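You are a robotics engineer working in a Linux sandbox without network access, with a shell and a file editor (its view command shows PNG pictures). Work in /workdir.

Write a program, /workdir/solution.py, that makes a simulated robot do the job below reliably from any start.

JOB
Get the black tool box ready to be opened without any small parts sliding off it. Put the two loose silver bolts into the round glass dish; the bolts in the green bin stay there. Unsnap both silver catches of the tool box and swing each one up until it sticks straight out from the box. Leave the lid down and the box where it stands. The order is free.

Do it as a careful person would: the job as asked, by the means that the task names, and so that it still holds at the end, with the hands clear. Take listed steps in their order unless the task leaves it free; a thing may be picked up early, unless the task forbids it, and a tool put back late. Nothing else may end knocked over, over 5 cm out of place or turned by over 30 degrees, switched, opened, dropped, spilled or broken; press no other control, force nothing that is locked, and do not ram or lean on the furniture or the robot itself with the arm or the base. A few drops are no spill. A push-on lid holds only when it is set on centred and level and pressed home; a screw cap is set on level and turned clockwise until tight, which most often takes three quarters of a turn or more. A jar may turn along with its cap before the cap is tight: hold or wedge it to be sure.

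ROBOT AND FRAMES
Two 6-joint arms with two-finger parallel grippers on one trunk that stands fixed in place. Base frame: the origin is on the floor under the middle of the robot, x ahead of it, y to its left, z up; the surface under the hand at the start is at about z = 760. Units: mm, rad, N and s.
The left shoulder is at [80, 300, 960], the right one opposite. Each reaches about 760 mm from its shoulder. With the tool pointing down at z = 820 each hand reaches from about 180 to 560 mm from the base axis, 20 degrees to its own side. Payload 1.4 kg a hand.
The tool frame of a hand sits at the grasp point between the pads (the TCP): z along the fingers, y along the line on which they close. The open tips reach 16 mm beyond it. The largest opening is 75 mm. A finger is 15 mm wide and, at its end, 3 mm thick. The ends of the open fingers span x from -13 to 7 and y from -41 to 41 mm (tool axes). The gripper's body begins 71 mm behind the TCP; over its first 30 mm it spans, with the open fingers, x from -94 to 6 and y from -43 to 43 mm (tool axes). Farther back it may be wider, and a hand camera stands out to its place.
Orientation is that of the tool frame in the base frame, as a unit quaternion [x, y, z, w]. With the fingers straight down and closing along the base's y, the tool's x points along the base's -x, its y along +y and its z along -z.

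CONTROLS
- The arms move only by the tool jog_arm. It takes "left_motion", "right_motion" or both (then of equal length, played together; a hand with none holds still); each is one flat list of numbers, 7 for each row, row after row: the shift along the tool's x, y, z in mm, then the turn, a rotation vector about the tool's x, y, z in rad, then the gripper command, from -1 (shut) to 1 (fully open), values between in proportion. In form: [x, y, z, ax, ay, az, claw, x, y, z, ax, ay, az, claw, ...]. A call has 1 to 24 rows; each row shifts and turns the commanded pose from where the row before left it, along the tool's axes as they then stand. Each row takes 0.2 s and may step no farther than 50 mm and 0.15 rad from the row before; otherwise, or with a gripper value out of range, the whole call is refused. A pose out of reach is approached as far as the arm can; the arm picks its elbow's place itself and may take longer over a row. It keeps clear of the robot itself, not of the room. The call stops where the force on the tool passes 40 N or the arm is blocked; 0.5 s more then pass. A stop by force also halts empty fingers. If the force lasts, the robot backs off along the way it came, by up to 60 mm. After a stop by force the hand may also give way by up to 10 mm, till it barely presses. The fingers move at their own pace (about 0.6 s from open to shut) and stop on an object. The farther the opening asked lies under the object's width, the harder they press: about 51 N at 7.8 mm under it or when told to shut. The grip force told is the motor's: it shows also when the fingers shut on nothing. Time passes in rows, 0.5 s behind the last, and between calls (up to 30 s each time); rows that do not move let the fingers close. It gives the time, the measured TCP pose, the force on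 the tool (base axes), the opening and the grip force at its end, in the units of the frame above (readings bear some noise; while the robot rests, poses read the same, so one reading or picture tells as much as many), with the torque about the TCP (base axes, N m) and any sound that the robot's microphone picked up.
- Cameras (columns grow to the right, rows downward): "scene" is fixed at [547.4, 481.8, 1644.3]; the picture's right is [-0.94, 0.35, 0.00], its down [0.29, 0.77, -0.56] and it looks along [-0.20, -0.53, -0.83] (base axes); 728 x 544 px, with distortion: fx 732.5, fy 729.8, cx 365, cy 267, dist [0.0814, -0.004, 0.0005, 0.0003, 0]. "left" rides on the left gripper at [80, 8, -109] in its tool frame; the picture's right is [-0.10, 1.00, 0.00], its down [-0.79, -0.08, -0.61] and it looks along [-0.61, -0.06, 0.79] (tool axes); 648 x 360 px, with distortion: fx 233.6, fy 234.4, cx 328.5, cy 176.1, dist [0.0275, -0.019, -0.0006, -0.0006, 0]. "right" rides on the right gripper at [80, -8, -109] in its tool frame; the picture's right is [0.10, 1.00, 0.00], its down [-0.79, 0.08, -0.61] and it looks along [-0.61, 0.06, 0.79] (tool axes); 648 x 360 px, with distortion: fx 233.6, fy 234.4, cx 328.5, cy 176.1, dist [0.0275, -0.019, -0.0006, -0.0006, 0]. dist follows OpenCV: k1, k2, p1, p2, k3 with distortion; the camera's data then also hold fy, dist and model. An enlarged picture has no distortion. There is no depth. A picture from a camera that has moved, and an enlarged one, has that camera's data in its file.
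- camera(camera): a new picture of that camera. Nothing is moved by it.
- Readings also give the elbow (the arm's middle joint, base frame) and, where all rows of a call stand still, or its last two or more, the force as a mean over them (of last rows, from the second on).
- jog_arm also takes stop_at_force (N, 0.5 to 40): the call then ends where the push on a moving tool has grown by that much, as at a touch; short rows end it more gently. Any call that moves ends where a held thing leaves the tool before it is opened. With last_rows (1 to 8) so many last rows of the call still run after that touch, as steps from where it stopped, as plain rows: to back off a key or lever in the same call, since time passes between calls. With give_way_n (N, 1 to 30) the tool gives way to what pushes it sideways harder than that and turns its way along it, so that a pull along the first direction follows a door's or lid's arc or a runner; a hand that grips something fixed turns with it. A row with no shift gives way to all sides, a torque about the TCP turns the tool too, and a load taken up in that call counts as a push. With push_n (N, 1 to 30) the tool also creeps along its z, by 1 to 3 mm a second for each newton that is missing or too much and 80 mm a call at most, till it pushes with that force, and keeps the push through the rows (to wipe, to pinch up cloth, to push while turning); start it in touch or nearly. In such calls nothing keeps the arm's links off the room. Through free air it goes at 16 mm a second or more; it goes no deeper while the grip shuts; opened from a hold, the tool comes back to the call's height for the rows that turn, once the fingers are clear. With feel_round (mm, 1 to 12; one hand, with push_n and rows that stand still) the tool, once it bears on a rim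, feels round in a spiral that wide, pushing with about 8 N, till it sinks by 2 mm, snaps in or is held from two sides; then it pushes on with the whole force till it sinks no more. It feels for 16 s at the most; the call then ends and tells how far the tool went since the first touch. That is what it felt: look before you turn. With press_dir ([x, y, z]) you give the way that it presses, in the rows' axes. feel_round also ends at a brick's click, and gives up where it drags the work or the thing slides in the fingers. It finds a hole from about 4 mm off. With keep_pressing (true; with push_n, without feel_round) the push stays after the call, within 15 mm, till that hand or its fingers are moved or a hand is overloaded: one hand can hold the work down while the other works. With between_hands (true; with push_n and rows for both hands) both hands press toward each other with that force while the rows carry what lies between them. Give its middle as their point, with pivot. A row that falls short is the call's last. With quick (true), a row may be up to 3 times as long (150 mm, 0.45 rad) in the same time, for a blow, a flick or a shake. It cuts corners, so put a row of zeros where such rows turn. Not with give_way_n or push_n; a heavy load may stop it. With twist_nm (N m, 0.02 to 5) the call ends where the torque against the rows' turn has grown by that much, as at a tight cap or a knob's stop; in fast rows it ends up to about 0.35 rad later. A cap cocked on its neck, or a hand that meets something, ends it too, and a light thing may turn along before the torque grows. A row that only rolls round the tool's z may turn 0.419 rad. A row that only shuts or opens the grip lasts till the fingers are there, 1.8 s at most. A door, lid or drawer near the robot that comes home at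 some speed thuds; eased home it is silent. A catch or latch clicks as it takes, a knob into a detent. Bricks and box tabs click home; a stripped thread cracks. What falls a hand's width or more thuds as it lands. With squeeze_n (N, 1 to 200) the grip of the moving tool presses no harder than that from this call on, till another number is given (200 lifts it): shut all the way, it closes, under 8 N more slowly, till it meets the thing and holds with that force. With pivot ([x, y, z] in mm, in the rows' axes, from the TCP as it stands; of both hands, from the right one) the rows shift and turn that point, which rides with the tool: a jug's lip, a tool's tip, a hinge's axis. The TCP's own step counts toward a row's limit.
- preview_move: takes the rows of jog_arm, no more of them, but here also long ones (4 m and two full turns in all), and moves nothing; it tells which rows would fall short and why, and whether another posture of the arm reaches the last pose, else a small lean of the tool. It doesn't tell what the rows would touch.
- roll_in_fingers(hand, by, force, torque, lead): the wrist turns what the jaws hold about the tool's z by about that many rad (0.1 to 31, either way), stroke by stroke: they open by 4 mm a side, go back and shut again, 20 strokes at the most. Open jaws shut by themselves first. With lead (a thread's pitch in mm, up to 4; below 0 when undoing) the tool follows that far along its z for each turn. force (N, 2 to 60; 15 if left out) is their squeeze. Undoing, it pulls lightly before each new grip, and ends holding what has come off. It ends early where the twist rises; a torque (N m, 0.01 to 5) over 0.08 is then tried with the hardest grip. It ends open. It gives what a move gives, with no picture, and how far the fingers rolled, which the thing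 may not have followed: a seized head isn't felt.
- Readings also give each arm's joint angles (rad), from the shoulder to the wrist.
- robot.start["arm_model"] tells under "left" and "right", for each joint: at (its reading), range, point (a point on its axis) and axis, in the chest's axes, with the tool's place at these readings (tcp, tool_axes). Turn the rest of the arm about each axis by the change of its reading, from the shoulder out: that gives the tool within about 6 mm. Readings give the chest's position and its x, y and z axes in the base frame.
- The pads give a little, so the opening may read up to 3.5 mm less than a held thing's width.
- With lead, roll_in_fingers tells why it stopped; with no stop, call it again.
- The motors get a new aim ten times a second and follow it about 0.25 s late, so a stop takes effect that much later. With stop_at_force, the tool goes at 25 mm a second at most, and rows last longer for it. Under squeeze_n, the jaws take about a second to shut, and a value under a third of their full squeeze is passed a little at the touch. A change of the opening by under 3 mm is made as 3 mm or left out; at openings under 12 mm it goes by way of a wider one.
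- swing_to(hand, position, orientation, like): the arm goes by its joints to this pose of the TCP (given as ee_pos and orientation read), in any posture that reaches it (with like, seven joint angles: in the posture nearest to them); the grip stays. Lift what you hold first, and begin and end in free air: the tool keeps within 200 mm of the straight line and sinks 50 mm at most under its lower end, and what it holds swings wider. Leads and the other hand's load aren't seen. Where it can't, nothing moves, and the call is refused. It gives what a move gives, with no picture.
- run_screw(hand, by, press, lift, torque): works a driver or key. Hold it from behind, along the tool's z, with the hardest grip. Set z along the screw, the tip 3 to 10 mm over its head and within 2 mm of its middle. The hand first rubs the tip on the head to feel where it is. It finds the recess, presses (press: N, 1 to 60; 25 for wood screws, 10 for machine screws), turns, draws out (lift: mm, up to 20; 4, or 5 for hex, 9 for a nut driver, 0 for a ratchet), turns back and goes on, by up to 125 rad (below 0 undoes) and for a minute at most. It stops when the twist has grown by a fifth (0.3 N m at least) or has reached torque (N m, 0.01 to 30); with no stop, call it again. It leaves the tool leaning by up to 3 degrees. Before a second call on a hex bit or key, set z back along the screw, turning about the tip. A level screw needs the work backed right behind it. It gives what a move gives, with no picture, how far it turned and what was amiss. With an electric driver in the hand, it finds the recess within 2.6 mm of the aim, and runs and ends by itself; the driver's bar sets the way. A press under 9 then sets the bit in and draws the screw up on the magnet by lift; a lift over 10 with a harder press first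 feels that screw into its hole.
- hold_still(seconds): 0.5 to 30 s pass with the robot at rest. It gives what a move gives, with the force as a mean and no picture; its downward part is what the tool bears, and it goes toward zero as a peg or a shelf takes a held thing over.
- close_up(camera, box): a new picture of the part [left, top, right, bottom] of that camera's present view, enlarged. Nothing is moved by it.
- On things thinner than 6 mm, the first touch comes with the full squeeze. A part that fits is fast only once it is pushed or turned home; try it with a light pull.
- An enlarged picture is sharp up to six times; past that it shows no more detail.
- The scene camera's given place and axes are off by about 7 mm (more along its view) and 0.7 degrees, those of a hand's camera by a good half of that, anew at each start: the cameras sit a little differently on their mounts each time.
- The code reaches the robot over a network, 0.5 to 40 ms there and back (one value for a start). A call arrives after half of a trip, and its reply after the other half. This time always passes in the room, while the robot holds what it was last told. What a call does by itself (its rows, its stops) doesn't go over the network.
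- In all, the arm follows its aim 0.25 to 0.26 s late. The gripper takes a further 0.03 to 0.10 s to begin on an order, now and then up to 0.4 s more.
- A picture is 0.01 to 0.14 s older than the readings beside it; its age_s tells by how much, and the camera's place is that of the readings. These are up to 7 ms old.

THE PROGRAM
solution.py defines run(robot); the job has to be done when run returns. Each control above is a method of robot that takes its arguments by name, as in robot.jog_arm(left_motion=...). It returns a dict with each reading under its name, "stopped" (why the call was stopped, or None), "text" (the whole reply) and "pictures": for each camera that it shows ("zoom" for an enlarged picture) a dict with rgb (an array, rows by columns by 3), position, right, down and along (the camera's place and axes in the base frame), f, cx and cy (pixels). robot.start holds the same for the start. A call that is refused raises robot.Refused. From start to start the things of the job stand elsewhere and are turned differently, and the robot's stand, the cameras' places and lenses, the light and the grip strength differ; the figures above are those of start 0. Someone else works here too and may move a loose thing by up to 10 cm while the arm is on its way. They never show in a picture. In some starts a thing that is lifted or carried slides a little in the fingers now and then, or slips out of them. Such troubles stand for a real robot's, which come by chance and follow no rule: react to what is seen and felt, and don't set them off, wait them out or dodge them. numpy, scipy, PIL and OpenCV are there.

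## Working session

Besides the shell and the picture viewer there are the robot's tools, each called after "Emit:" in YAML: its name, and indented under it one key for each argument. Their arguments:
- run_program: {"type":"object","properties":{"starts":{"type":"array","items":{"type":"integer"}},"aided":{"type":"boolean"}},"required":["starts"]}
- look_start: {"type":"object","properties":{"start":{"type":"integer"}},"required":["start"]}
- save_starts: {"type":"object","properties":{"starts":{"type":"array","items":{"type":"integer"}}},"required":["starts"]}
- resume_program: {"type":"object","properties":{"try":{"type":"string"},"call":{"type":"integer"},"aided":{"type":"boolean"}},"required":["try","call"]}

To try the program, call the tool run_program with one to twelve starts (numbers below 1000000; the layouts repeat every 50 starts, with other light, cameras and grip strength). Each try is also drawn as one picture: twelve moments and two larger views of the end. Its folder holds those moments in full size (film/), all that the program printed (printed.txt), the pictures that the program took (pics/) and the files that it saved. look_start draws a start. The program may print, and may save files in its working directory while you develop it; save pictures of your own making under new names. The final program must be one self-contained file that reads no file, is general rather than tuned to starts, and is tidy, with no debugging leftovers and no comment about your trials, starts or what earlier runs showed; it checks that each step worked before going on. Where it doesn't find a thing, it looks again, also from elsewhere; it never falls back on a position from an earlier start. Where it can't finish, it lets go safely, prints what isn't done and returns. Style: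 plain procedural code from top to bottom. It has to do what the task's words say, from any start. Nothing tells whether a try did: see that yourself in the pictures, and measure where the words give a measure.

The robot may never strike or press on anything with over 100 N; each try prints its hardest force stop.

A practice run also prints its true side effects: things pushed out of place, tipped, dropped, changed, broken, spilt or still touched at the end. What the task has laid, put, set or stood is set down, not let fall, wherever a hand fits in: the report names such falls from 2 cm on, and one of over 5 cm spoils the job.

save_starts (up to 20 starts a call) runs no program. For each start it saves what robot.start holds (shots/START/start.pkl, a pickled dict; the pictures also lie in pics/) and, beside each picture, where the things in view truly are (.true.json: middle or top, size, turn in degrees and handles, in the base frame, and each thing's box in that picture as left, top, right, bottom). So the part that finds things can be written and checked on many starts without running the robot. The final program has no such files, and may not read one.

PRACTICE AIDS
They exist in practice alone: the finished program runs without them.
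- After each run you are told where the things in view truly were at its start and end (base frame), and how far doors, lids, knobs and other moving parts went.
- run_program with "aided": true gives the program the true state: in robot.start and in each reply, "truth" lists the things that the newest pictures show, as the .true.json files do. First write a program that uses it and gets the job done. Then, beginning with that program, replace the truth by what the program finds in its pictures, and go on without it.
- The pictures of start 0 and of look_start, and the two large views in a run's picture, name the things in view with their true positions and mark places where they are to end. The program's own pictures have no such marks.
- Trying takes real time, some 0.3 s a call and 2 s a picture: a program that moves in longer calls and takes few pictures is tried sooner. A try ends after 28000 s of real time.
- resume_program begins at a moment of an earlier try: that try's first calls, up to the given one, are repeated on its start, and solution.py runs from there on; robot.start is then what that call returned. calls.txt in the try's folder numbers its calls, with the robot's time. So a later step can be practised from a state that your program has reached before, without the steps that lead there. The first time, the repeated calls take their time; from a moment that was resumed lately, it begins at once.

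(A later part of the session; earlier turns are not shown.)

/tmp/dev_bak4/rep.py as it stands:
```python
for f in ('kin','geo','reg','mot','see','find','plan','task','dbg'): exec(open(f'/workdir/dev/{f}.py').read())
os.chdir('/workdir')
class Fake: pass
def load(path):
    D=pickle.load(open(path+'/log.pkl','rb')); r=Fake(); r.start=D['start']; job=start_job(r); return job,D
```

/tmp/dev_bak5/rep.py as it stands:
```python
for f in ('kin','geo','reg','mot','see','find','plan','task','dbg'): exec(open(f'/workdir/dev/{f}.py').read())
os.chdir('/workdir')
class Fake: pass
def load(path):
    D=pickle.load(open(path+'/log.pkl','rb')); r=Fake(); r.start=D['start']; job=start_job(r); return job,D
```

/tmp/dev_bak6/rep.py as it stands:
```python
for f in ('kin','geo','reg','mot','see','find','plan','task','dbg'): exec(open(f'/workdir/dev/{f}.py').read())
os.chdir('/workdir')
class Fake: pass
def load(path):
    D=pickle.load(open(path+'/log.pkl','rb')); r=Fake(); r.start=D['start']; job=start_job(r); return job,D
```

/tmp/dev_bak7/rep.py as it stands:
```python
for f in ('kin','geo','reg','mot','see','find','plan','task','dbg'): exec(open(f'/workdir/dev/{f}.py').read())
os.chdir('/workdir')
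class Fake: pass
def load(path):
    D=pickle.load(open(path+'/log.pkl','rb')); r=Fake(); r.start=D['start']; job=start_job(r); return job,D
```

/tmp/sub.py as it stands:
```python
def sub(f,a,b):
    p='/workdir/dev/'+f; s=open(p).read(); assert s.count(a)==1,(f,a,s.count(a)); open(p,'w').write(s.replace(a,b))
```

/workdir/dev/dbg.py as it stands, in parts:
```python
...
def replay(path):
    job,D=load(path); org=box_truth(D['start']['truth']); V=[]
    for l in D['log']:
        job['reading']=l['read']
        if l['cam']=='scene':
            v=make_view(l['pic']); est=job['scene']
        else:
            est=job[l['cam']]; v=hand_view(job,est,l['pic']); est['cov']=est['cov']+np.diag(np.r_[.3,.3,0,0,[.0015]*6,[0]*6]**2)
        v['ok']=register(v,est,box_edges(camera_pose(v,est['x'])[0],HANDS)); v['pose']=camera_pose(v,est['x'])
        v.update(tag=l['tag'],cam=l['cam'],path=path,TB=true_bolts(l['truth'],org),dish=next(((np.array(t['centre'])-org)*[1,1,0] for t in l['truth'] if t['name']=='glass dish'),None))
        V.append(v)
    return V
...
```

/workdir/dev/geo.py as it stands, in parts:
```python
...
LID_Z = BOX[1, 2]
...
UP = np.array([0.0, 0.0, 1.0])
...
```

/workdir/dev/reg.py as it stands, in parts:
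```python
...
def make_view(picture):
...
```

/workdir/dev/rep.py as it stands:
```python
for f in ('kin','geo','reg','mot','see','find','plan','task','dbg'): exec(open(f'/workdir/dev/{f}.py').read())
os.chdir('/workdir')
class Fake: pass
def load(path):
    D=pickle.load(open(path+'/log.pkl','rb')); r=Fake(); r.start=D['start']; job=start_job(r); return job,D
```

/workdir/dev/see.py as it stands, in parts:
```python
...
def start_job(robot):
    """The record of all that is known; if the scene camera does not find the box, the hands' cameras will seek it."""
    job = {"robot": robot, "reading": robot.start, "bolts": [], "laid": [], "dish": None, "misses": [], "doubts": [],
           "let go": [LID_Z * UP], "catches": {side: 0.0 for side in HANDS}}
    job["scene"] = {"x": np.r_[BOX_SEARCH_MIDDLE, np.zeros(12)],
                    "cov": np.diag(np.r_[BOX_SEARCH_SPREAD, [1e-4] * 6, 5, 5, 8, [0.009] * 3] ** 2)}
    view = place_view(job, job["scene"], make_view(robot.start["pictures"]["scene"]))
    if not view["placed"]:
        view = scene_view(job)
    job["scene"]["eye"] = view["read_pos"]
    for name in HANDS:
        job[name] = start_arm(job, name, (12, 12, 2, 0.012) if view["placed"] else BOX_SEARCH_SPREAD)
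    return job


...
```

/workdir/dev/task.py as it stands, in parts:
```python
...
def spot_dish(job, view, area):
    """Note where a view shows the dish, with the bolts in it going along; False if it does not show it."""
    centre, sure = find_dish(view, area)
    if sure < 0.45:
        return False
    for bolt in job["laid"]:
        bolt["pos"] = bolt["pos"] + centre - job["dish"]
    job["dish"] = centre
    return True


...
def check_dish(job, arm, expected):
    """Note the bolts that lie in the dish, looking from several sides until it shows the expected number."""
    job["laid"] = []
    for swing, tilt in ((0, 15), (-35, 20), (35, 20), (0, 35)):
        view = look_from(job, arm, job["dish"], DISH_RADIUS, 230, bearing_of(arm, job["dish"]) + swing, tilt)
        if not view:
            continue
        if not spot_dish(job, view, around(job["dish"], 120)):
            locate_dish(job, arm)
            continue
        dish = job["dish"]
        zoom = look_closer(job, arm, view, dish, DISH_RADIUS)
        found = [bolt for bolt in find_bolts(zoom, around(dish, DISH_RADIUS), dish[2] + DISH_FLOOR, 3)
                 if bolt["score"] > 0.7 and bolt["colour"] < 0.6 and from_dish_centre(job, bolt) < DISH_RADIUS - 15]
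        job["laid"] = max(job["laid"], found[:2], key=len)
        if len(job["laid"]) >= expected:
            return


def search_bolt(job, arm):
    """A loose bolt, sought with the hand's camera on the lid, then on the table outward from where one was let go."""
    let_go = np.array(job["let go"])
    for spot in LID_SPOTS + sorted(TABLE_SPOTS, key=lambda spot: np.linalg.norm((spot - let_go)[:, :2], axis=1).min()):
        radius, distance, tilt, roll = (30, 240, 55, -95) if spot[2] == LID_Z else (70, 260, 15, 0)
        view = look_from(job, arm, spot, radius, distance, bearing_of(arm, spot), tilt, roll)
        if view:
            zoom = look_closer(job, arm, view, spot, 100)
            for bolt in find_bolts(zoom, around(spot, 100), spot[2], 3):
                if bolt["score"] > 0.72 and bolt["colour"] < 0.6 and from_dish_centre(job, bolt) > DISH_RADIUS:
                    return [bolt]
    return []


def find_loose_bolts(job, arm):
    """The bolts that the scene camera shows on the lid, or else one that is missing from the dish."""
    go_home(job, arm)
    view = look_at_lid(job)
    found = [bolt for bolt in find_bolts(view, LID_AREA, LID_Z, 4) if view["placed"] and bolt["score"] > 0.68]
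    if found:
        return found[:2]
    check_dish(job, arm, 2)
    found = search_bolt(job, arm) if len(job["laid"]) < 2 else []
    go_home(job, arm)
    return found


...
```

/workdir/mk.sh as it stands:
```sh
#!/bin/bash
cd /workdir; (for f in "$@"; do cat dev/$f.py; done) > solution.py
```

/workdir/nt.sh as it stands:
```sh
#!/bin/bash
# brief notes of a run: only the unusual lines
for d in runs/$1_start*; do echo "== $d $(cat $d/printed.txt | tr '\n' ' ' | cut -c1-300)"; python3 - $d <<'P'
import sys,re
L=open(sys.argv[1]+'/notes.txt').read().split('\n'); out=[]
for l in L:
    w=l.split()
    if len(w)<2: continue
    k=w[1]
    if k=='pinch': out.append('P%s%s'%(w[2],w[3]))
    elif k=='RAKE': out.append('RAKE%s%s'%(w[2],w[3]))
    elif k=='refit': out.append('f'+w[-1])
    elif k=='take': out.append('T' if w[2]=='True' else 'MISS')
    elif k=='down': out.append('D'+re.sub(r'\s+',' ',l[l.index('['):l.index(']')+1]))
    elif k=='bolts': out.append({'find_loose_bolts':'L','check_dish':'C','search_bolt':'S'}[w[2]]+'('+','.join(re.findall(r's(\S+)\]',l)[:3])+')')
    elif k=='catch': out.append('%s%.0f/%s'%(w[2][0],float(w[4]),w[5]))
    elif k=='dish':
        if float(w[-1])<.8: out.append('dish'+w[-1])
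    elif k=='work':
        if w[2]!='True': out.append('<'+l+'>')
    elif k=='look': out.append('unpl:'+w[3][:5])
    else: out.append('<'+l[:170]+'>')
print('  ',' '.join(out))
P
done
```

Emit:
run_program:
  starts: [7000,7001,7002,7004,7005,7006,7007,7008,7009,7010,7011,7012]

```text
start 7000: the program ran to its end; ended at 262 s after 187 calls; force stops 0; side effects: none; picture: runs/039_start7000/film.png
truly, at the start (base frame, mm): bolt middle [552.0, -17.0, 945.0], turned 89.0 degrees; glass dish middle [486.0, -244.0, 772.0], turned 27.0 degrees; bolt middle [620.0, 53.0, 945.0], turned -141.0 degrees; right tool box catch middle [469.0, -12.0, 870.0], turned to -0.0 degrees (shut 0.0, open 100.0); left tool box catch middle [469.0, 212.0, 870.0], turned to -0.0 degrees (shut 0.0, open 100.0); debug probe middle [678.0, -254.0, 764.0], turned -90.0 degrees; tool box lid middle [579.0, 100.0, 925.0], turned to -0.0 degrees (shut 0.0, open 105.0); tool box middle [575.0, 100.0, 820.0], turned -90.0 degrees; cream debug wire middle [736.0, -169.0, 782.0]; green debug wire middle [740.0, -172.0, 785.0]; blue debug wire middle [739.0, -170.0, 780.0]; purple debug wire middle [742.0, -172.0, 778.0]; red power plug middle [780.0, -345.0, 764.0], turned -90.0 degrees; flux brush middle [669.0, -560.0, 766.0], turned -90.0 degrees; orange jumper wire middle [759.0, -99.0, 849.0]; pink jumper wire middle [779.0, -73.0, 859.0]
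truly, at the end (base frame, mm): bolt middle [488.0, -253.0, 773.0], turned -14.0 degrees; glass dish middle [486.0, -244.0, 772.0], turned 27.0 degrees; bolt middle [490.0, -228.0, 773.0], turned 162.0 degrees; right tool box catch middle [449.0, -11.0, 905.0], turned to 87.5 degrees (shut 0.0, open 100.0); left tool box catch middle [449.0, 213.0, 906.0], turned to 89.7 degrees (shut 0.0, open 100.0); tool box lid middle [579.0, 101.0, 925.0], turned to -0.0 degrees (shut 0.0, open 105.0); tool box middle [576.0, 101.0, 820.0], turned -90.0 degrees
truly, parts that move: right tool box catch turns from 0 (shut) to 100 (open) degrees: -0 at the start, -0 to 87.8 on the way, 87.5 at the end; left tool box catch turns from 0 (shut) to 100 (open) degrees: -0 at the start, -0 to 89.7 on the way, 89.7 at the end; tool box lid turns from 0 (shut) to 105 (open) degrees: -0 at the start, -0 to -0 on the way, -0 at the end; lamp shade turns from 0 (shut) to 40 (open) degrees: 0 at the start, 0 to 0 on the way, 0 at the end; tweezer leg turns from 0 (shut) to 4 (open) degrees: 0 at the start, 0 to 0 on the way, 0 at the end

start 7001: the program ran to its end; ended at 212 s after 158 calls; force stops 0; side effects: none; picture: runs/039_start7001/film.png
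truly, at the start (base frame, mm): bolt middle [577.0, 68.0, 945.0], turned -124.0 degrees; glass dish middle [536.0, -321.0, 772.0], turned -96.0 degrees; bolt middle [673.0, -85.0, 945.0], turned 164.0 degrees; right tool box catch middle [519.0, -12.0, 870.0], turned to -0.0 degrees (shut 0.0, open 100.0); left tool box catch middle [519.0, 212.0, 870.0], turned to -0.0 degrees (shut 0.0, open 100.0); tool box lid middle [629.0, 100.0, 925.0], turned to -0.0 degrees (shut 0.0, open 105.0); tool box middle [625.0, 100.0, 820.0], turned -90.0 degrees; debug probe middle [728.0, -254.0, 764.0], turned -90.0 degrees; cream debug wire middle [786.0, -169.0, 782.0]; green debug wire middle [790.0, -172.0, 785.0]; blue debug wire middle [789.0, -170.0, 780.0]; purple debug wire middle [792.0, -172.0, 778.0]; flux brush middle [719.0, -560.0, 766.0], turned -90.0 degrees; USB dock middle [818.0, 185.0, 775.0], turned -90.0 degrees
truly, at the end (base frame, mm): bolt middle [544.0, -330.0, 773.0], turned -138.0 degrees; glass dish middle [536.0, -321.0, 772.0], turned -96.0 degrees; bolt middle [521.0, -316.0, 773.0], turned -129.0 degrees; right tool box catch middle [499.0, -12.0, 905.0], turned to 88.7 degrees (shut 0.0, open 100.0); left tool box catch middle [497.0, 212.0, 906.0], turned to 90.0 degrees (shut 0.0, open 100.0); tool box lid middle [628.0, 101.0, 925.0], turned to -0.0 degrees (shut 0.0, open 105.0); tool box middle [625.0, 101.0, 820.0], turned -90.0 degrees
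truly, parts that move: right tool box catch turns from 0 (shut) to 100 (open) degrees: -0 at the start, -0 to 89 on the way, 88.7 at the end; left tool box catch turns from 0 (shut) to 100 (open) degrees: -0 at the start, -0 to 90 on the way, 90 at the end; tool box lid turns from 0 (shut) to 105 (open) degrees: -0 at the start, -0 to -0 on the way, -0 at the end; lamp shade turns from 0 (shut) to 40 (open) degrees: 0 at the start, 0 to 0 on the way, 0 at the end; tweezer leg turns from 0 (shut) to 4 (open) degrees: 0 at the start, 0 to 0 on the way, 0 at the end

start 7002: the program ran to its end; ended at 207 s after 149 calls; force stops 0; side effects: none; picture: runs/039_start7002/film.png
truly, at the start (base frame, mm): bolt middle [601.0, -50.0, 945.0], turned 124.0 degrees; glass dish middle [569.0, -349.0, 772.0], turned -47.0 degrees; bolt middle [663.0, -53.0, 945.0], turned -122.0 degrees; right tool box catch middle [569.0, -62.0, 870.0], turned to -0.0 degrees (shut 0.0, open 100.0); left tool box catch middle [569.0, 162.0, 870.0], turned to -0.0 degrees (shut 0.0, open 100.0); tool box lid middle [679.0, 50.0, 925.0], turned to -0.0 degrees (shut 0.0, open 105.0); tool box middle [675.0, 50.0, 820.0], turned -90.0 degrees; debug probe middle [778.0, -304.0, 764.0], turned -90.0 degrees
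truly, at the end (base frame, mm): bolt middle [575.0, -335.0, 773.0], turned 160.0 degrees; glass dish middle [569.0, -349.0, 772.0], turned -47.0 degrees; bolt middle [566.0, -356.0, 773.0], turned 154.0 degrees; right tool box catch middle [549.0, -62.0, 905.0], turned to 89.3 degrees (shut 0.0, open 100.0); left tool box catch middle [549.0, 162.0, 906.0], turned to 89.9 degrees (shut 0.0, open 100.0)
truly, parts that move: right tool box catch turns from 0 (shut) to 100 (open) degrees: -0 at the start, -0 to 89.6 on the way, 89.3 at the end; left tool box catch turns from 0 (shut) to 100 (open) degrees: -0 at the start, -0 to 90.1 on the way, 89.9 at the end; tool box lid turns from 0 (shut) to 105 (open) degrees: -0 at the start, -0 to -0 on the way, -0 at the end; lamp shade turns from 0 (shut) to 40 (open) degrees: 0 at the start, 0 to 0 on the way, 0 at the end; tweezer leg turns from 0 (shut) to 4 (open) degrees: 0 at the start, 0 to 0 on the way, 0 at the end

start 7004: the program ran to its end; ended at 203 s after 145 calls; force stops 0; side effects: none; picture: runs/039_start7004/film.png
truly, at the start (base frame, mm): bolt middle [637.0, -166.0, 945.0], turned 42.0 degrees; glass dish middle [494.0, -378.0, 772.0], turned 143.0 degrees; bolt middle [601.0, -80.0, 945.0], turned -85.0 degrees; right tool box catch middle [469.0, -112.0, 870.0], turned to -0.0 degrees (shut 0.0, open 100.0); left tool box catch middle [469.0, 112.0, 870.0], turned to -0.0 degrees (shut 0.0, open 100.0); debug probe middle [678.0, -354.0, 764.0], turned -90.0 degrees; tool box lid middle [579.0, 0.0, 925.0], turned to -0.0 degrees (shut 0.0, open 105.0); cream debug wire middle [736.0, -269.0, 782.0]; green debug wire middle [740.0, -272.0, 785.0]; blue debug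 wire middle [739.0, -270.0, 780.0]; tool box middle [575.0, 0.0, 820.0], turned -90.0 degrees; purple debug wire middle [742.0, -272.0, 778.0]; orange jumper wire middle [759.0, -199.0, 849.0]; long white jumper wire middle [777.0, -168.0, 864.0]; pink jumper wire middle [779.0, -173.0, 859.0]; small logic chip middle [804.0, -208.0, 886.0], turned -90.0 degrees
truly, at the end (base frame, mm): bolt middle [505.0, -381.0, 773.0], turned 44.0 degrees; glass dish middle [494.0, -378.0, 772.0], turned 143.0 degrees; bolt middle [485.0, -365.0, 773.0], turned 39.0 degrees; right tool box catch middle [446.0, -112.0, 905.0], turned to 88.8 degrees (shut 0.0, open 100.0); left tool box catch middle [448.0, 112.0, 906.0], turned to 90.4 degrees (shut 0.0, open 100.0); tool box lid middle [577.0, -1.0, 925.0], turned to -0.0 degrees (shut 0.0, open 105.0); lamp shade middle [714.0, 282.0, 1209.0], turned to 0.0 degrees (shut 0.0, open 40.0)
truly, parts that move: right tool box catch turns from 0 (shut) to 100 (open) degrees: -0 at the start, -0 to 89.3 on the way, 88.8 at the end; left tool box catch turns from 0 (shut) to 100 (open) degrees: -0 at the start, -0 to 90.4 on the way, 90.4 at the end; tool box lid turns from 0 (shut) to 105 (open) degrees: -0 at the start, -0 to -0 on the way, -0 at the end; lamp shade turns from 0 (shut) to 40 (open) degrees: 0 at the start, 0 to 0 on the way, 0 at the end; tweezer leg turns from 0 (shut) to 4 (open) degrees: 0 at the start, 0 to 0 on the way, 0 at the end

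start 7005: the program ran to its end; ended at 222 s after 161 calls; force stops 0; side effects: none; picture: runs/039_start7005/film.png
truly, at the start (base frame, mm): bolt middle [738.0, -24.0, 945.0], turned -139.0 degrees; glass dish middle [625.0, -170.0, 772.0], turned -97.0 degrees; bolt middle [658.0, 0.0, 945.0], turned -66.0 degrees; right tool box catch middle [569.0, -12.0, 870.0], turned to -0.0 degrees (shut 0.0, open 100.0); left tool box catch middle [569.0, 212.0, 870.0], turned to -0.0 degrees (shut 0.0, open 100.0); tool box lid middle [679.0, 100.0, 925.0], turned to -0.0 degrees (shut 0.0, open 105.0); tool box middle [675.0, 100.0, 820.0], turned -90.0 degrees; debug probe middle [778.0, -254.0, 764.0], turned -90.0 degrees
truly, at the end (base frame, mm): bolt middle [633.0, -171.0, 773.0], turned -118.0 degrees; glass dish middle [625.0, -170.0, 772.0], turned -97.0 degrees; bolt middle [609.0, -162.0, 773.0], turned -114.0 degrees; right tool box catch middle [547.0, -14.0, 904.0], turned to 85.8 degrees (shut 0.0, open 100.0); left tool box catch middle [546.0, 210.0, 906.0], turned to 90.7 degrees (shut 0.0, open 100.0); tool box lid middle [676.0, 99.0, 925.0], turned to -0.0 degrees (shut 0.0, open 105.0)
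truly, parts that move: right tool box catch turns from 0 (shut) to 100 (open) degrees: -0 at the start, -0 to 86.1 on the way, 85.8 at the end; left tool box catch turns from 0 (shut) to 100 (open) degrees: -0 at the start, -0 to 90.7 on the way, 90.7 at the end; tool box lid turns from 0 (shut) to 105 (open) degrees: -0 at the start, -0 to -0 on the way, -0 at the end; lamp shade turns from 0 (shut) to 40 (open) degrees: 0 at the start, 0 to 0 on the way, 0 at the end; tweezer leg turns from 0 (shut) to 4 (open) degrees: 0 at the start, 0 to 0 on the way, 0 at the end

start 7006: the program ran to its end; ended at 217 s after 153 calls; force stops 0; side effects: none; picture: runs/039_start7006/film.png
truly, at the start (base frame, mm): bolt middle [583.0, -105.0, 945.0], turned 157.0 degrees; glass dish middle [543.0, -337.0, 772.0], turned 29.0 degrees; bolt middle [513.0, -6.0, 945.0], turned 130.0 degrees; right tool box catch middle [469.0, -112.0, 870.0], turned to -0.0 degrees (shut 0.0, open 100.0); left tool box catch middle [469.0, 112.0, 870.0], turned to -0.0 degrees (shut 0.0, open 100.0); debug probe middle [678.0, -354.0, 764.0], turned -90.0 degrees; tool box lid middle [579.0, 0.0, 925.0], turned to -0.0 degrees (shut 0.0, open 105.0); cream debug wire middle [736.0, -269.0, 782.0]; blue debug wire middle [739.0, -270.0, 780.0]; tool box middle [575.0, 0.0, 820.0], turned -90.0 degrees; orange jumper wire middle [759.0, -199.0, 849.0]; long white jumper wire middle [777.0, -168.0, 864.0]; pink jumper wire middle [779.0, -173.0, 859.0]; small logic chip middle [804.0, -208.0, 886.0], turned -90.0 degrees; cross screwdriver middle [676.0, 584.0, 775.0], turned -89.0 degrees; red power plug middle [780.0, -445.0, 764.0], turned -90.0 degrees
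truly, at the end (base frame, mm): bolt middle [531.0, -337.0, 773.0], turned -112.0 degrees; glass dish middle [543.0, -337.0, 772.0], turned 29.0 degrees; bolt middle [552.0, -344.0, 773.0], turned -117.0 degrees; right tool box catch middle [449.0, -111.0, 905.0], turned to 88.9 degrees (shut 0.0, open 100.0); left tool box catch middle [449.0, 113.0, 906.0], turned to 90.1 degrees (shut 0.0, open 100.0); tool box lid middle [579.0, 1.0, 925.0], turned to -0.0 degrees (shut 0.0, open 105.0)
truly, parts that move: right tool box catch turns from 0 (shut) to 100 (open) degrees: -0 at the start, -0 to 89.4 on the way, 88.9 at the end; left tool box catch turns from 0 (shut) to 100 (open) degrees: -0 at the start, -0 to 90.1 on the way, 90.1 at the end; tool box lid turns from 0 (shut) to 105 (open) degrees: -0 at the start, -0 to -0 on the way, -0 at the end; lamp shade turns from 0 (shut) to 40 (open) degrees: 0 at the start, 0 to 0 on the way, 0 at the end

start 7007: the program ran to its end; ended at 214 s after 162 calls; force stops 0; side effects: none; picture: runs/039_start7007/film.png
truly, at the start (base frame, mm): bolt middle [673.0, -107.0, 945.0], turned -11.0 degrees; glass dish middle [599.0, -345.0, 772.0], turned -68.0 degrees; bolt middle [551.0, -172.0, 943.0], turned 3.0 degrees; right tool box catch middle [519.0, -112.0, 870.0], turned to -0.0 degrees (shut 0.0, open 100.0); left tool box catch middle [519.0, 112.0, 870.0], turned to -0.0 degrees (shut 0.0, open 100.0); tool box lid middle [629.0, 0.0, 925.0], turned to -0.0 degrees (shut 0.0, open 105.0); tool box middle [625.0, 0.0, 820.0], turned -90.0 degrees; cream debug wire middle [786.0, -269.0, 782.0]; green debug wire middle [790.0, -272.0, 785.0]; blue debug wire middle [789.0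, -270.0, 780.0]; orange jumper wire middle [809.0, -199.0, 849.0]
truly, at the end (base frame, mm): bolt middle [598.0, -332.0, 773.0], turned 2.0 degrees; glass dish middle [599.0, -345.0, 772.0], turned -68.0 degrees; bolt middle [608.0, -356.0, 773.0], turned 5.0 degrees; right tool box catch middle [499.0, -112.0, 905.0], turned to 89.0 degrees (shut 0.0, open 100.0); left tool box catch middle [499.0, 112.0, 906.0], turned to 91.1 degrees (shut 0.0, open 100.0)
truly, parts that move: right tool box catch turns from 0 (shut) to 100 (open) degrees: -0 at the start, -0 to 89.4 on the way, 89 at the end; left tool box catch turns from 0 (shut) to 100 (open) degrees: -0 at the start, -0 to 91.1 on the way, 91.1 at the end; tool box lid turns from 0 (shut) to 105 (open) degrees: -0 at the start, -0 to -0 on the way, -0 at the end; lamp shade turns from 0 (shut) to 40 (open) degrees: 0 at the start, 0 to 0 on the way, 0 at the end

start 7008: the program ran to its end; ended at 213 s after 157 calls; force stops 0; side effects: none; picture: runs/039_start7008/film.png
truly, at the start (base frame, mm): bolt middle [680.0, -39.0, 945.0], turned -7.0 degrees; glass dish middle [667.0, -260.0, 772.0], turned 87.0 degrees; bolt middle [574.0, -115.0, 945.0], turned -145.0 degrees; right tool box catch middle [519.0, -62.0, 870.0], turned to -0.0 degrees (shut 0.0, open 100.0); left tool box catch middle [519.0, 162.0, 870.0], turned to -0.0 degrees (shut 0.0, open 100.0); tool box lid middle [629.0, 50.0, 925.0], turned to -0.0 degrees (shut 0.0, open 105.0); tool box middle [625.0, 50.0, 820.0], turned -90.0 degrees; debug probe middle [728.0, -304.0, 764.0], turned -90.0 degrees; cream debug wire middle [786.0, -219.0, 782.0]; green debug wire middle [790.0, -222.0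, 785.0]; blue debug wire middle [789.0, -220.0, 780.0]; purple debug wire middle [792.0, -222.0, 778.0]; orange jumper wire middle [809.0, -149.0, 849.0]
truly, at the end (base frame, mm): bolt middle [671.0, -247.0, 773.0], turned -20.0 degrees; glass dish middle [667.0, -260.0, 772.0], turned 87.0 degrees; bolt middle [663.0, -263.0, 773.0], turned 153.0 degrees; right tool box catch middle [499.0, -62.0, 906.0], turned to 90.0 degrees (shut 0.0, open 100.0); left tool box catch middle [499.0, 162.0, 906.0], turned to 91.1 degrees (shut 0.0, open 100.0); tool box lid middle [629.0, 50.0, 925.0], turned to -0.0 degrees (shut 0.0, open 105.0)
truly, parts that move: right tool box catch turns from 0 (shut) to 100 (open) degrees: -0 at the start, -0 to 90.3 on the way, 90 at the end; left tool box catch turns from 0 (shut) to 100 (open) degrees: -0 at the start, -0 to 91.1 on the way, 91.1 at the end; tool box lid turns from 0 (shut) to 105 (open) degrees: -0 at the start, -0 to -0 on the way, -0 at the end; lamp shade turns from 0 (shut) to 40 (open) degrees: 0 at the start, 0 to 0 on the way, 0 at the end; tweezer leg turns from 0 (shut) to 4 (open) degrees: 0 at the start, 0 to 0 on the way, 0 at the end

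start 7009: the program ran to its end; ended at 209 s after 163 calls; force stops 0; side effects: none; picture: runs/039_start7009/film.png
truly, at the start (base frame, mm): bolt middle [611.0, -168.0, 945.0], turned -59.0 degrees; glass dish middle [533.0, -423.0, 772.0], turned -128.0 degrees; bolt middle [632.0, -69.0, 945.0], turned 173.0 degrees; right tool box catch middle [469.0, -112.0, 870.0], turned to -0.0 degrees (shut 0.0, open 100.0); left tool box catch middle [469.0, 112.0, 870.0], turned to -0.0 degrees (shut 0.0, open 100.0); debug probe middle [678.0, -354.0, 764.0], turned -90.0 degrees; tool box lid middle [579.0, 0.0, 925.0], turned to -0.0 degrees (shut 0.0, open 105.0); tool box middle [575.0, 0.0, 820.0], turned -90.0 degrees; orange jumper wire middle [759.0, -199.0, 849.0]; long white jumper wire middle [777.0, -168.0, 864.0]; pink jumper wire middle [779.0, -173.0, 859.0]; small logic chip middle [804.0, -208.0, 886.0], turned -90.0 degrees; cross screwdriver middle [676.0, 584.0, 775.0], turned -89.0 degrees; red power plug middle [780.0, -445.0, 764.0], turned -90.0 degrees; USB dock middle [768.0, 85.0, 775.0], turned -90.0 degrees
truly, at the end (base frame, mm): bolt middle [538.0, -418.0, 773.0], turned 1.0 degrees; glass dish middle [533.0, -423.0, 772.0], turned -128.0 degrees; bolt middle [535.0, -439.0, 773.0], turned -177.0 degrees; right tool box catch middle [447.0, -111.0, 905.0], turned to 88.8 degrees (shut 0.0, open 100.0); left tool box catch middle [448.0, 113.0, 906.0], turned to 90.0 degrees (shut 0.0, open 100.0); tool box lid middle [578.0, 1.0, 925.0], turned to -0.0 degrees (shut 0.0, open 105.0)
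truly, parts that move: right tool box catch turns from 0 (shut) to 100 (open) degrees: -0 at the start, -0 to 89.5 on the way, 88.8 at the end; left tool box catch turns from 0 (shut) to 100 (open) degrees: -0 at the start, -0 to 90 on the way, 90 at the end; tool box lid turns from 0 (shut) to 105 (open) degrees: -0 at the start, -0 to -0 on the way, -0 at the end; lamp shade turns from 0 (shut) to 40 (open) degrees: 0 at the start, 0 to 0 on the way, 0 at the end; tweezer leg turns from 0 (shut) to 4 (open) degrees: 0 at the start, 0 to 0 on the way, 0 at the end

start 7010: the program ran to its end; ended at 205 s after 149 calls; force stops 0; side effects: none; picture: runs/039_start7010/film.png
truly, at the start (base frame, mm): bolt middle [581.0, 18.0, 945.0], turned -7.0 degrees; glass dish middle [666.0, -315.0, 772.0], turned -88.0 degrees; bolt middle [598.0, -92.0, 945.0], turned -105.0 degrees; right tool box catch middle [519.0, -62.0, 870.0], turned to -0.0 degrees (shut 0.0, open 100.0); left tool box catch middle [519.0, 162.0, 870.0], turned to -0.0 degrees (shut 0.0, open 100.0); tool box lid middle [629.0, 50.0, 925.0], turned to -0.0 degrees (shut 0.0, open 105.0); debug probe middle [728.0, -304.0, 764.0], turned -90.0 degrees; tool box middle [625.0, 50.0, 820.0], turned -90.0 degrees; cream debug wire middle [786.0, -219.0, 782.0]; green debug wire middle [790.0, -222.0, 785.0]; blue debug wire middle [789.0, -220.0, 780.0]; purple debug wire middle [792.0, -222.0, 778.0]; orange jumper wire middle [809.0, -149.0, 849.0]
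truly, at the end (base frame, mm): bolt middle [673.0, -329.0, 773.0], turned 30.0 degrees; glass dish middle [666.0, -315.0, 772.0], turned -88.0 degrees; bolt middle [661.0, -308.0, 773.0], turned -145.0 degrees; right tool box catch middle [498.0, -62.0, 904.0], turned to 86.2 degrees (shut 0.0, open 100.0); left tool box catch middle [499.0, 162.0, 906.0], turned to 90.8 degrees (shut 0.0, open 100.0); tool box lid middle [629.0, 50.0, 925.0], turned to -0.0 degrees (shut 0.0, open 105.0)
truly, parts that move: right tool box catch turns from 0 (shut) to 100 (open) degrees: -0 at the start, -0 to 86.5 on the way, 86.2 at the end; left tool box catch turns from 0 (shut) to 100 (open) degrees: -0 at the start, -0 to 90.8 on the way, 90.8 at the end; tool box lid turns from 0 (shut) to 105 (open) degrees: -0 at the start, -0 to -0 on the way, -0 at the end; lamp shade turns from 0 (shut) to 40 (open) degrees: 0 at the start, 0 to 0 on the way, 0 at the end

start 7011: the program ran to its end; ended at 239 s after 167 calls; force stops 0; side effects: none; picture: runs/039_start7011/film.png
truly, at the start (base frame, mm): bolt middle [604.0, 20.0, 945.0], turned -98.0 degrees; glass dish middle [651.0, -253.0, 772.0], turned 131.0 degrees; bolt middle [616.0, -53.0, 945.0], turned 136.0 degrees; right tool box catch middle [519.0, -62.0, 870.0], turned to -0.0 degrees (shut 0.0, open 100.0); left tool box catch middle [519.0, 162.0, 870.0], turned to -0.0 degrees (shut 0.0, open 100.0); tool box lid middle [629.0, 50.0, 925.0], turned to -0.0 degrees (shut 0.0, open 105.0); debug probe middle [728.0, -304.0, 764.0], turned -90.0 degrees; tool box middle [625.0, 50.0, 820.0], turned -90.0 degrees; cream debug wire middle [786.0, -219.0, 782.0]; green debug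 wire middle [790.0, -222.0, 785.0]; blue debug wire middle [789.0, -220.0, 780.0]; purple debug wire middle [792.0, -222.0, 778.0]; orange jumper wire middle [809.0, -149.0, 849.0]
truly, at the end (base frame, mm): bolt middle [636.0, -250.0, 773.0], turned -115.0 degrees; glass dish middle [651.0, -253.0, 772.0], turned 131.0 degrees; bolt middle [657.0, -257.0, 773.0], turned -124.0 degrees; right tool box catch middle [498.0, -62.0, 905.0], turned to 89.0 degrees (shut 0.0, open 100.0); left tool box catch middle [498.0, 162.0, 906.0], turned to 90.1 degrees (shut 0.0, open 100.0); tool box lid middle [628.0, 50.0, 925.0], turned to -0.0 degrees (shut 0.0, open 105.0)
truly, parts that move: right tool box catch turns from 0 (shut) to 100 (open) degrees: -0 at the start, -0 to 89.3 on the way, 89 at the end; left tool box catch turns from 0 (shut) to 100 (open) degrees: -0 at the start, -0 to 90.1 on the way, 90.1 at the end; tool box lid turns from 0 (shut) to 105 (open) degrees: -0 at the start, -0 to -0 on the way, -0 at the end; lamp shade turns from 0 (shut) to 40 (open) degrees: 0 at the start, 0 to 0 on the way, 0 at the end; tweezer leg turns from 0 (shut) to 4 (open) degrees: 0 at the start, 0 to 0 on the way, 0 at the end

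start 7012: the program ran to its end; ended at 221 s after 164 calls; force stops 0; side effects: none; picture: runs/039_start7012/film.png
truly, at the start (base frame, mm): bolt middle [667.0, -63.0, 945.0], turned 135.0 degrees; glass dish middle [575.0, -247.0, 772.0], turned -165.0 degrees; bolt middle [546.0, -48.0, 945.0], turned 105.0 degrees; right tool box catch middle [519.0, -12.0, 870.0], turned to -0.0 degrees (shut 0.0, open 100.0); left tool box catch middle [519.0, 212.0, 870.0], turned to -0.0 degrees (shut 0.0, open 100.0); tool box lid middle [629.0, 100.0, 925.0], turned to -0.0 degrees (shut 0.0, open 105.0); tool box middle [625.0, 100.0, 820.0], turned -90.0 degrees; debug probe middle [728.0, -254.0, 764.0], turned -90.0 degrees; cream debug wire middle [786.0, -169.0, 782.0]; green debug wire middle [790.0, -172.0, 785.0]; blue debug wire middle [789.0, -170.0, 780.0]; purple debug wire middle [792.0, -172.0, 778.0]; flux brush middle [719.0, -560.0, 766.0], turned -90.0 degrees
truly, at the end (base frame, mm): bolt middle [580.0, -236.0, 773.0], turned 151.0 degrees; glass dish middle [575.0, -247.0, 772.0], turned -165.0 degrees; bolt middle [577.0, -258.0, 773.0], turned -20.0 degrees; right tool box catch middle [499.0, -12.0, 905.0], turned to 87.9 degrees (shut 0.0, open 100.0); left tool box catch middle [499.0, 212.0, 906.0], turned to 89.9 degrees (shut 0.0, open 100.0); tool box lid middle [629.0, 100.0, 925.0], turned to -0.0 degrees (shut 0.0, open 105.0)
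truly, parts that move: right tool box catch turns from 0 (shut) to 100 (open) degrees: -0 at the start, -0 to 88.3 on the way, 87.9 at the end; left tool box catch turns from 0 (shut) to 100 (open) degrees: -0 at the start, -0 to 90 on the way, 89.9 at the end; tool box lid turns from 0 (shut) to 105 (open) degrees: -0 at the start, -0 to -0 on the way, -0 at the end; lamp shade turns from 0 (shut) to 40 (open) degrees: 0 at the start, 0 to 0 on the way, 0 at the end; tweezer leg turns from 0 (shut) to 4 (open) degrees: 0 at the start, 0 to 0 on the way, 0 at the end
```

```bash
cd /workdir; ./nt.sh 039 | cut -c1-700
```

```text
== runs/039_start7000 
   L(1.21,1.08,0.49) Prc0.5 f0.28 < 31.1 hover False> L(1.21,1.12,0.47) Prc1.4 f0.62 T D[ 1.1 1.3 -1. ] C(1.06) L(1.11,0.48,0.43) RAKErrc5.2 f0.61 L(1.13,0.46) Prc0.3 f0.79 T D[ 0.5 -1. 0. ] C(1.06,1.03) r0/0.99 r33/0.99 r86/0.74 l0/0.97 l35/0.99 l91/0.59
== runs/039_start7001 
   L(1.23,1.07,0.42) Prc0.4 f0.82 T D[ 2.7 -0.5 1.3] C(1.05,0.29) L(1.04,0.44) Prc0.8 f0.83 T D[-2. 0.1 -0.1] C(1.08,1.01,0.29) r0/0.99 r31/0.99 r88/0.76 l0/0.97 l34/0.98 l88/0.59
== runs/039_start7002 
   L(1.08,1.07) Prc0.5 f0.64 T D[ 0.2 -0.9 -2.8] C(1.10) L(1.06) Prc1.1 f0.74 T D[ 1.5 0.1 -0.3] C(1.12,1.07) r0/0.99 r32/0.99 r87/0.76 l0/0.99 l32/0.99 l88/0.65
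== runs/039_start7004 
   L(1.23,0.98,0.48) Prc0.3 f0.78 T D[-0.1 -0.1 -0.7] C(1.03,0.53,0.29) L(1.00) Prc1.1 f0.53 T D[-0.9 -0.3 -0.8] C(0.99,0.95,0.52) r1/0.98 r32/0.99 r88/0.65 l0/0.99 l34/0.99 l88/0.64
== runs/039_start7005 
   L(1.14,1.11,0.40) Prc0.8 f0.75 T dish0.47 D[-0.6 -1. 0.9] C(1.01) L(1.15,0.40) Prc3.3 f0.62 T dish0.43 dish0.47 D[1.1 0.4 1.5] C(1.04,0.99) r0/0.99 r31/0.99 r85/0.76 l1/0.97 l33/0.98 l91/0.63
== runs/039_start7006 
   L(1.15,1.12) Prc0.4 f0.74 T D[-0.6 -0.1 -0.6] C(1.05,0.33) L(1.13) Prc0.4 f0.89 T dish0.70 D[ 0.4 -0.3 1.2] C(1.03,1.01,0.33) r0/0.98 r32/0.99 r88/0.69 l3/0.97 l32/0.98 l89/0.58
== runs/039_start7007 
   L(1.10,0.96) Prc0.1 f0.82 T D[ 2.8 -1.1 2.2] C(1.17,0.34,0.32) L(1.10) Prc1.0 unpl:hover f0.74 T dish0.75 D[-0.8 -0.6 -1.7] C(1.17,1.12,0.39) r0/0.98 r33/0.99 r88/0.67 l1/0.98 l33/0.99 l89/0.67
== runs/039_start7008 
   L(1.12,1.10,0.40) Prc0.2 f0.79 T dish0.79 D[ 1.4 -0.6 3.3] C(1.15,0.71,0.37) L(1.12,0.40) Prc1.5 f0.81 T dish0.77 D[ 1. -0.3 2.2] C(1.13,1.06,0.47) r0/0.99 r32/0.99 r87/0.70 l0/0.98 l32/0.99 l90/0.63
== runs/039_start7009 
   L(1.10,1.05) Prc0.6 f0.86 T D[-0.4 -0.1 -1.7] C(1.13,0.33,0.22) L(1.03) Prc0.5 f0.54 T D[ 0.1 1.2 -0.8] C(1.07,1.05,0.34) r0/0.98 r34/0.99 r88/0.72 l4/0.97 l34/0.97 l88/0.59
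== runs/039_start7010 
   L(1.23,1.20) Prc0.3 f0.85 T D[ 1.9 -0.4 2.9] C(1.08,0.66,0.40) L(1.22) Prc0.5 f0.77 T D[-2.1 0.3 -2.8] C(1.03,0.91,0.67) r1/0.98 r34/0.98 r85/0.71 l1/0.98 l33/0.99 l91/0.68
== runs/039_start7011 
   dish0.70 L(1.20,1.08,0.46) Prc0.8 f0.73 T dish0.62 D[-0.3 0.3 0.9] C(1.07,0.39,0.34) L(1.11,0.48,0.42) RAKErrc5.5 f0.69 L(1.12,0.39) Prc0.6 f0.83 T D[ 0.3 -0.1 2.3] dish0.73 C(1.01,0.90,0.36) r0/0.99 r34/0.99 r87/0.71 l4/0.93 l34/0.97 l90/0.59
== runs/039_start7012 
   L(1.15,0.96,0.45) Prc0.5 f0.83 T D[ 1.4 -0.5 1.3] C(1.07,0.25) L(0.94,0.45) Prc1.5 unpl:hover f0.68 T D[ 0.4 -0.4 0.2] C(1.07,1.04) r0/0.99 r33/0.99 r87/0.70 l0/0.95 l35/0.97 l89/0.59
```

```bash
cd /workdir; grep -h "dish " runs/039_start7005/notes.txt; grep -h "check_dish" runs/039_start7008/notes.txt runs/039_start7010/notes.txt | grep bolts; cat sv.py; grep -h "dish lay_in_dish" runs/03[1-9]_*/notes.txt | awk '{print $NF}' | sort -n | head -20 | tr '\n' ' '
```

```text
 17.7 dish locate_dish #3 [ -56.  -270.9    2.6] 0.90
 44.8 dish lay_in_dish #7 [ -52.6 -265.    -1.4] 0.47
 57.7 dish check_dish #8 [ -53.1 -268.5   -0.2] 1.00
 57.7 bolts check_dish #9 [-47 -272 y243 c0.18 s1.01]
 89.1 dish lay_in_dish #13 [ -52.8 -266.8    0.5] 0.43
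 93.7 dish locate_dish #14 [ -55.  -269.9    2.5] 0.93
100.9 dish lay_in_dish #15 [ -53.2 -267.7    0.9] 0.47
113.0 dish check_dish #16 [ -53.3 -268.5    0.1] 1.00
113.0 bolts check_dish #17 [-47 -271 y243 c0.10 s1.04] [-72 -262 y248 c0.15 s0.99]
 57.7 bolts check_dish #9 [36 -313 y153 c0.18 s1.15] [91 -343 y77 c1.16 s0.71] [24 -273 y25 c0.40 s0.37]
100.2 bolts check_dish #15 [32 -316 y155 c0.17 s1.13] [40 -299 y342 c0.14 s1.06] [19 -277 y29 c0.41 s0.47]
 54.9 bolts check_dish #9 [32 -360 y216 c0.15 s1.08] [87 -329 y79 c1.15 s0.66] [19 -331 y27 c0.36 s0.40]
 97.1 bolts check_dish #15 [31 -360 y216 c0.12 s1.03] [44 -379 y31 c0.13 s0.91] [87 -316 y76 c1.47 s0.67]
exec(open('/workdir/dev/rep.py').read())
ims=[]; cols,sc=int(sys.argv[1]),float(sys.argv[2])
for a in sys.argv[3:]:
    p,idx=a.split(':'); V=logged('runs/'+p.replace('_','_start'))
    for i in idx.split(','):
        v=V[int(i)]; ims.append(show(v,sc*min(1,400/v['clear'].shape[0])))
cv2.imwrite('/tmp/m.png',mont(ims,cols,1))
0.43 0.47 0.47 0.62 0.70 0.70 0.72 0.73 0.75 0.76 0.76 0.77 0.79 0.79 0.79 0.80 0.80 0.80 0.81 0.82 
```

```bash
cd /workdir; python3 sv.py 2 1 039_7005:7,13,3 039_7011:8
```

```text
Traceback (most recent call last):
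  File "/workdir/sv.py", line 4, in <module>
    p,idx=a.split(':'); V=logged('runs/'+p.replace('_','_start'))
                          ~~~~~~^^^^^^^^^^^^^^^^^^^^^^^^^^^^^^^^^
  File "<string>", line 54, in logged
KeyError: 'x'
```

View /tmp/m.png

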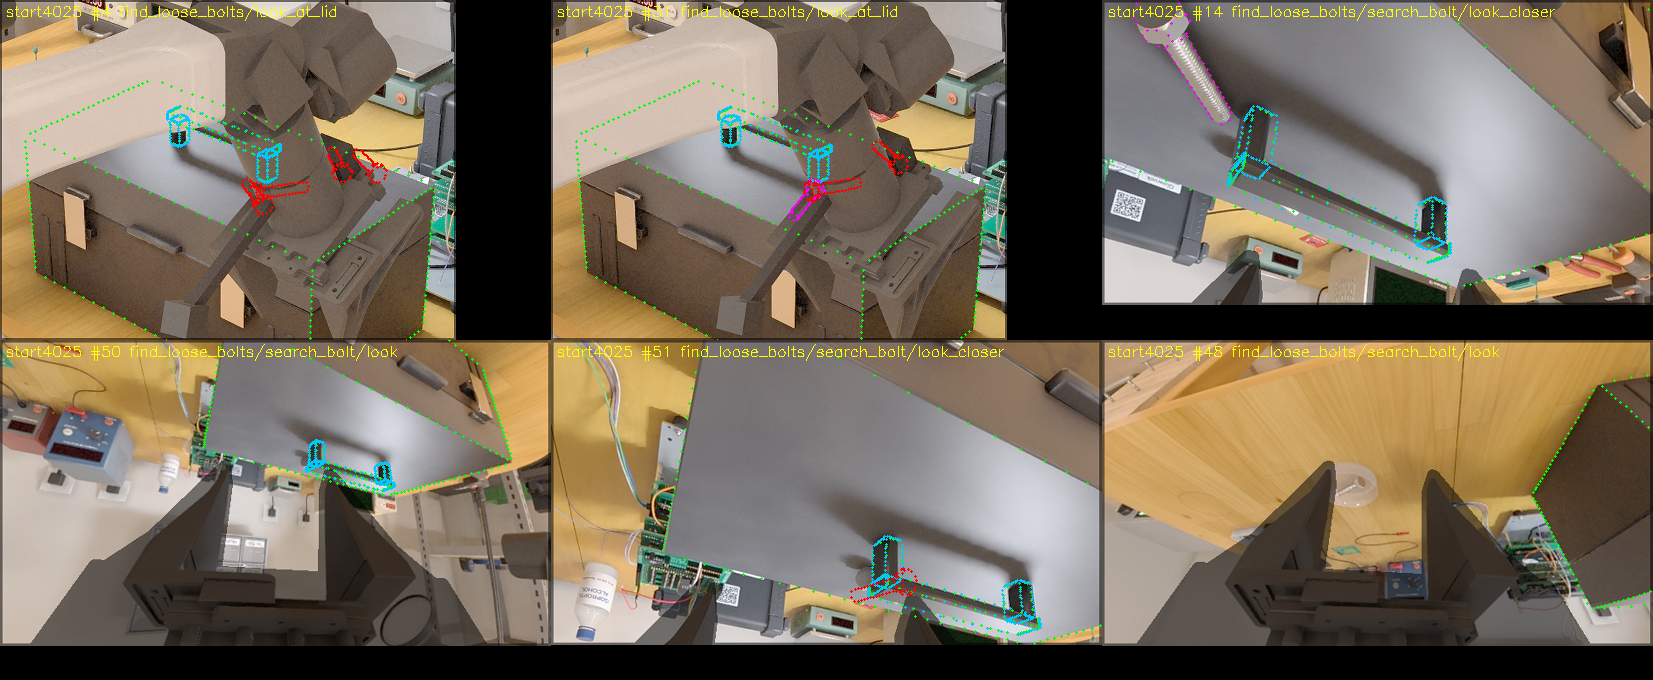

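```bash
cd /workdir; python3 - <<'E'
exec(open('/tmp/sub.py').read())
sub('dbg.py',"        job['reading']=l['read']\n        if l['cam']=='scene': v=make_view(l['pic'])\n","        job['reading']=l['read']\n        if 'x' not in l: l['x']=job[l['cam']]['x']\n        if l['cam']=='scene': v=make_view(l['pic'])\n")
E
python3 sv.py 2 1 039_7005:7,13,3 039_7011:8 && echo fine
```

```text
fine
```

View /tmp/m.png

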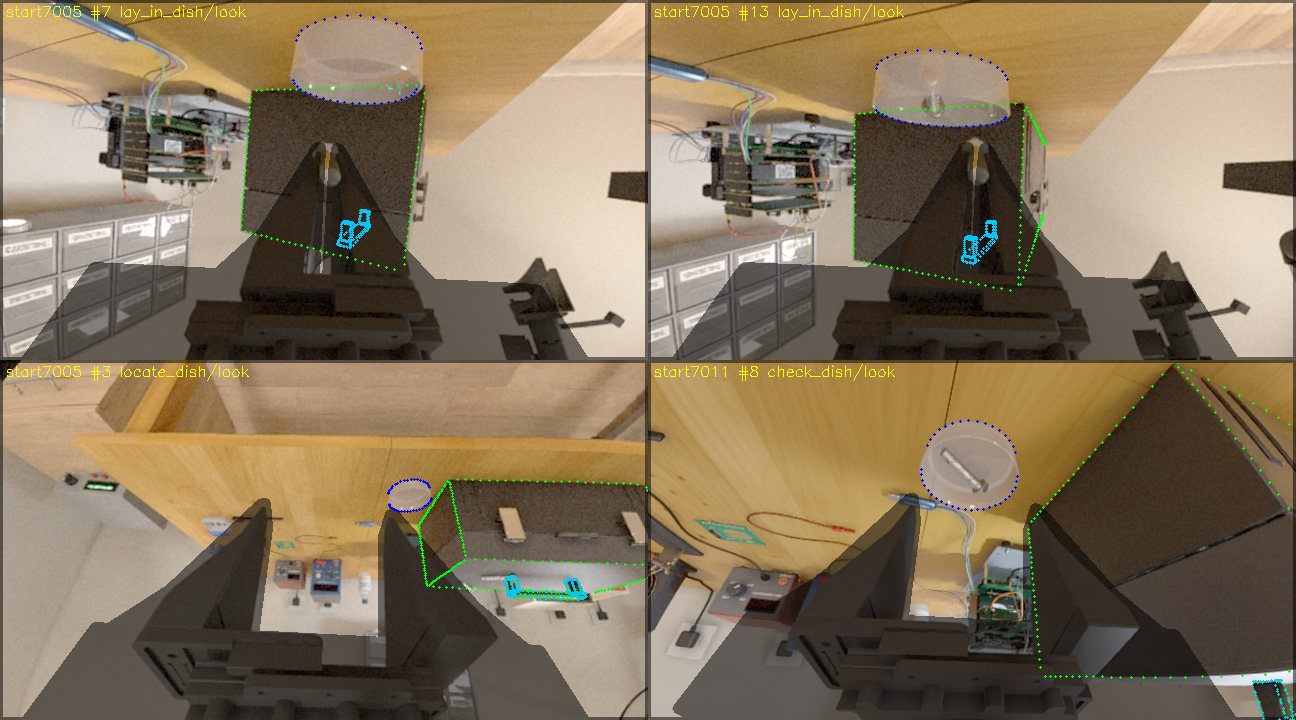

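```bash
cd /workdir; python3 - <<'E'
exec(open('/tmp/sub.py').read())
sub('task.py','''    if sure < 0.45:
        return False
''','''    # A part of the outline will do if it lies where the dish was last seen.
    unmoved = job["dish"] is not None and np.linalg.norm((centre - job["dish"])[:2]) < 12
    if sure < (0.25 if unmoved else 0.45):
        return False
''')
sub('task.py','''        job["laid"] = max(job["laid"], found[:2], key=len)
        if len(job["laid"]) >= expected:''','''        job["laid"] = max(job["laid"], found[:expected], key=len)
        if len(job["laid"]) == expected:''')
sub('task.py','''    check_dish(job, arm, 2)
''','''    check_dish(job, arm, min(len(job["let go"]), 2))
''')
sub('task.py','''    let_go = np.array(job["let go"])
''','''    let_go = np.array(job["let go"] + [LID_Z * UP])
''')
sub('see.py','''"let go": [LID_Z * UP]''','''"let go": []''')
E
./mk.sh kin geo reg mot see find plan task dbg spy; python3 -c "import solution"; sed -n '/^def check_dish/,/^def choose_move/p' dev/task.py
```

```text
def check_dish(job, arm, expected):
    """Note the bolts that lie in the dish, looking from several sides until it shows the expected number."""
    job["laid"] = []
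    for swing, tilt in ((0, 15), (-35, 20), (35, 20), (0, 35)):
        view = look_from(job, arm, job["dish"], DISH_RADIUS, 230, bearing_of(arm, job["dish"]) + swing, tilt)
        if not view:
            continue
        if not spot_dish(job, view, around(job["dish"], 120)):
            locate_dish(job, arm)
            continue
        dish = job["dish"]
        zoom = look_closer(job, arm, view, dish, DISH_RADIUS)
        found = [bolt for bolt in find_bolts(zoom, around(dish, DISH_RADIUS), dish[2] + DISH_FLOOR, 3)
                 if bolt["score"] > 0.7 and bolt["colour"] < 0.6 and from_dish_centre(job, bolt) < DISH_RADIUS - 15]
        job["laid"] = max(job["laid"], found[:expected], key=len)
        if len(job["laid"]) == expected:
            return


def search_bolt(job, arm):
    """A loose bolt, sought with the hand's camera on the lid, then on the table outward from where one was let go."""
    let_go = np.array(job["let go"] + [LID_Z * UP])
    for spot in LID_SPOTS + sorted(TABLE_SPOTS, key=lambda spot: np.linalg.norm((spot - let_go)[:, :2], axis=1).min()):
        radius, distance, tilt, roll = (30, 240, 55, -95) if spot[2] == LID_Z else (70, 260, 15, 0)
        view = look_from(job, arm, spot, radius, distance, bearing_of(arm, spot), tilt, roll)
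        if view:
            zoom = look_closer(job, arm, view, spot, 100)
            for bolt in find_bolts(zoom, around(spot, 100), spot[2], 3):
                if bolt["score"] > 0.72 and bolt["colour"] < 0.6 and from_dish_centre(job, bolt) > DISH_RADIUS:
                    return [bolt]
    return []


def find_loose_bolts(job, arm):
    """The bolts that the scene camera shows on the lid, or else one that is missing from the dish."""
    go_home(job, arm)
    view = look_at_lid(job)
    found = [bolt for bolt in find_bolts(view, LID_AREA, LID_Z, 4) if view["placed"] and bolt["score"] > 0.68]
    if found:
        return found[:2]
    check_dish(job, arm, min(len(job["let go"]), 2))
    found = search_bolt(job, arm) if len(job["laid"]) < 2 else []
    go_home(job, arm)
    return found


# ---------------------------------------------------------------- the bolts
def choose_move(job):
```

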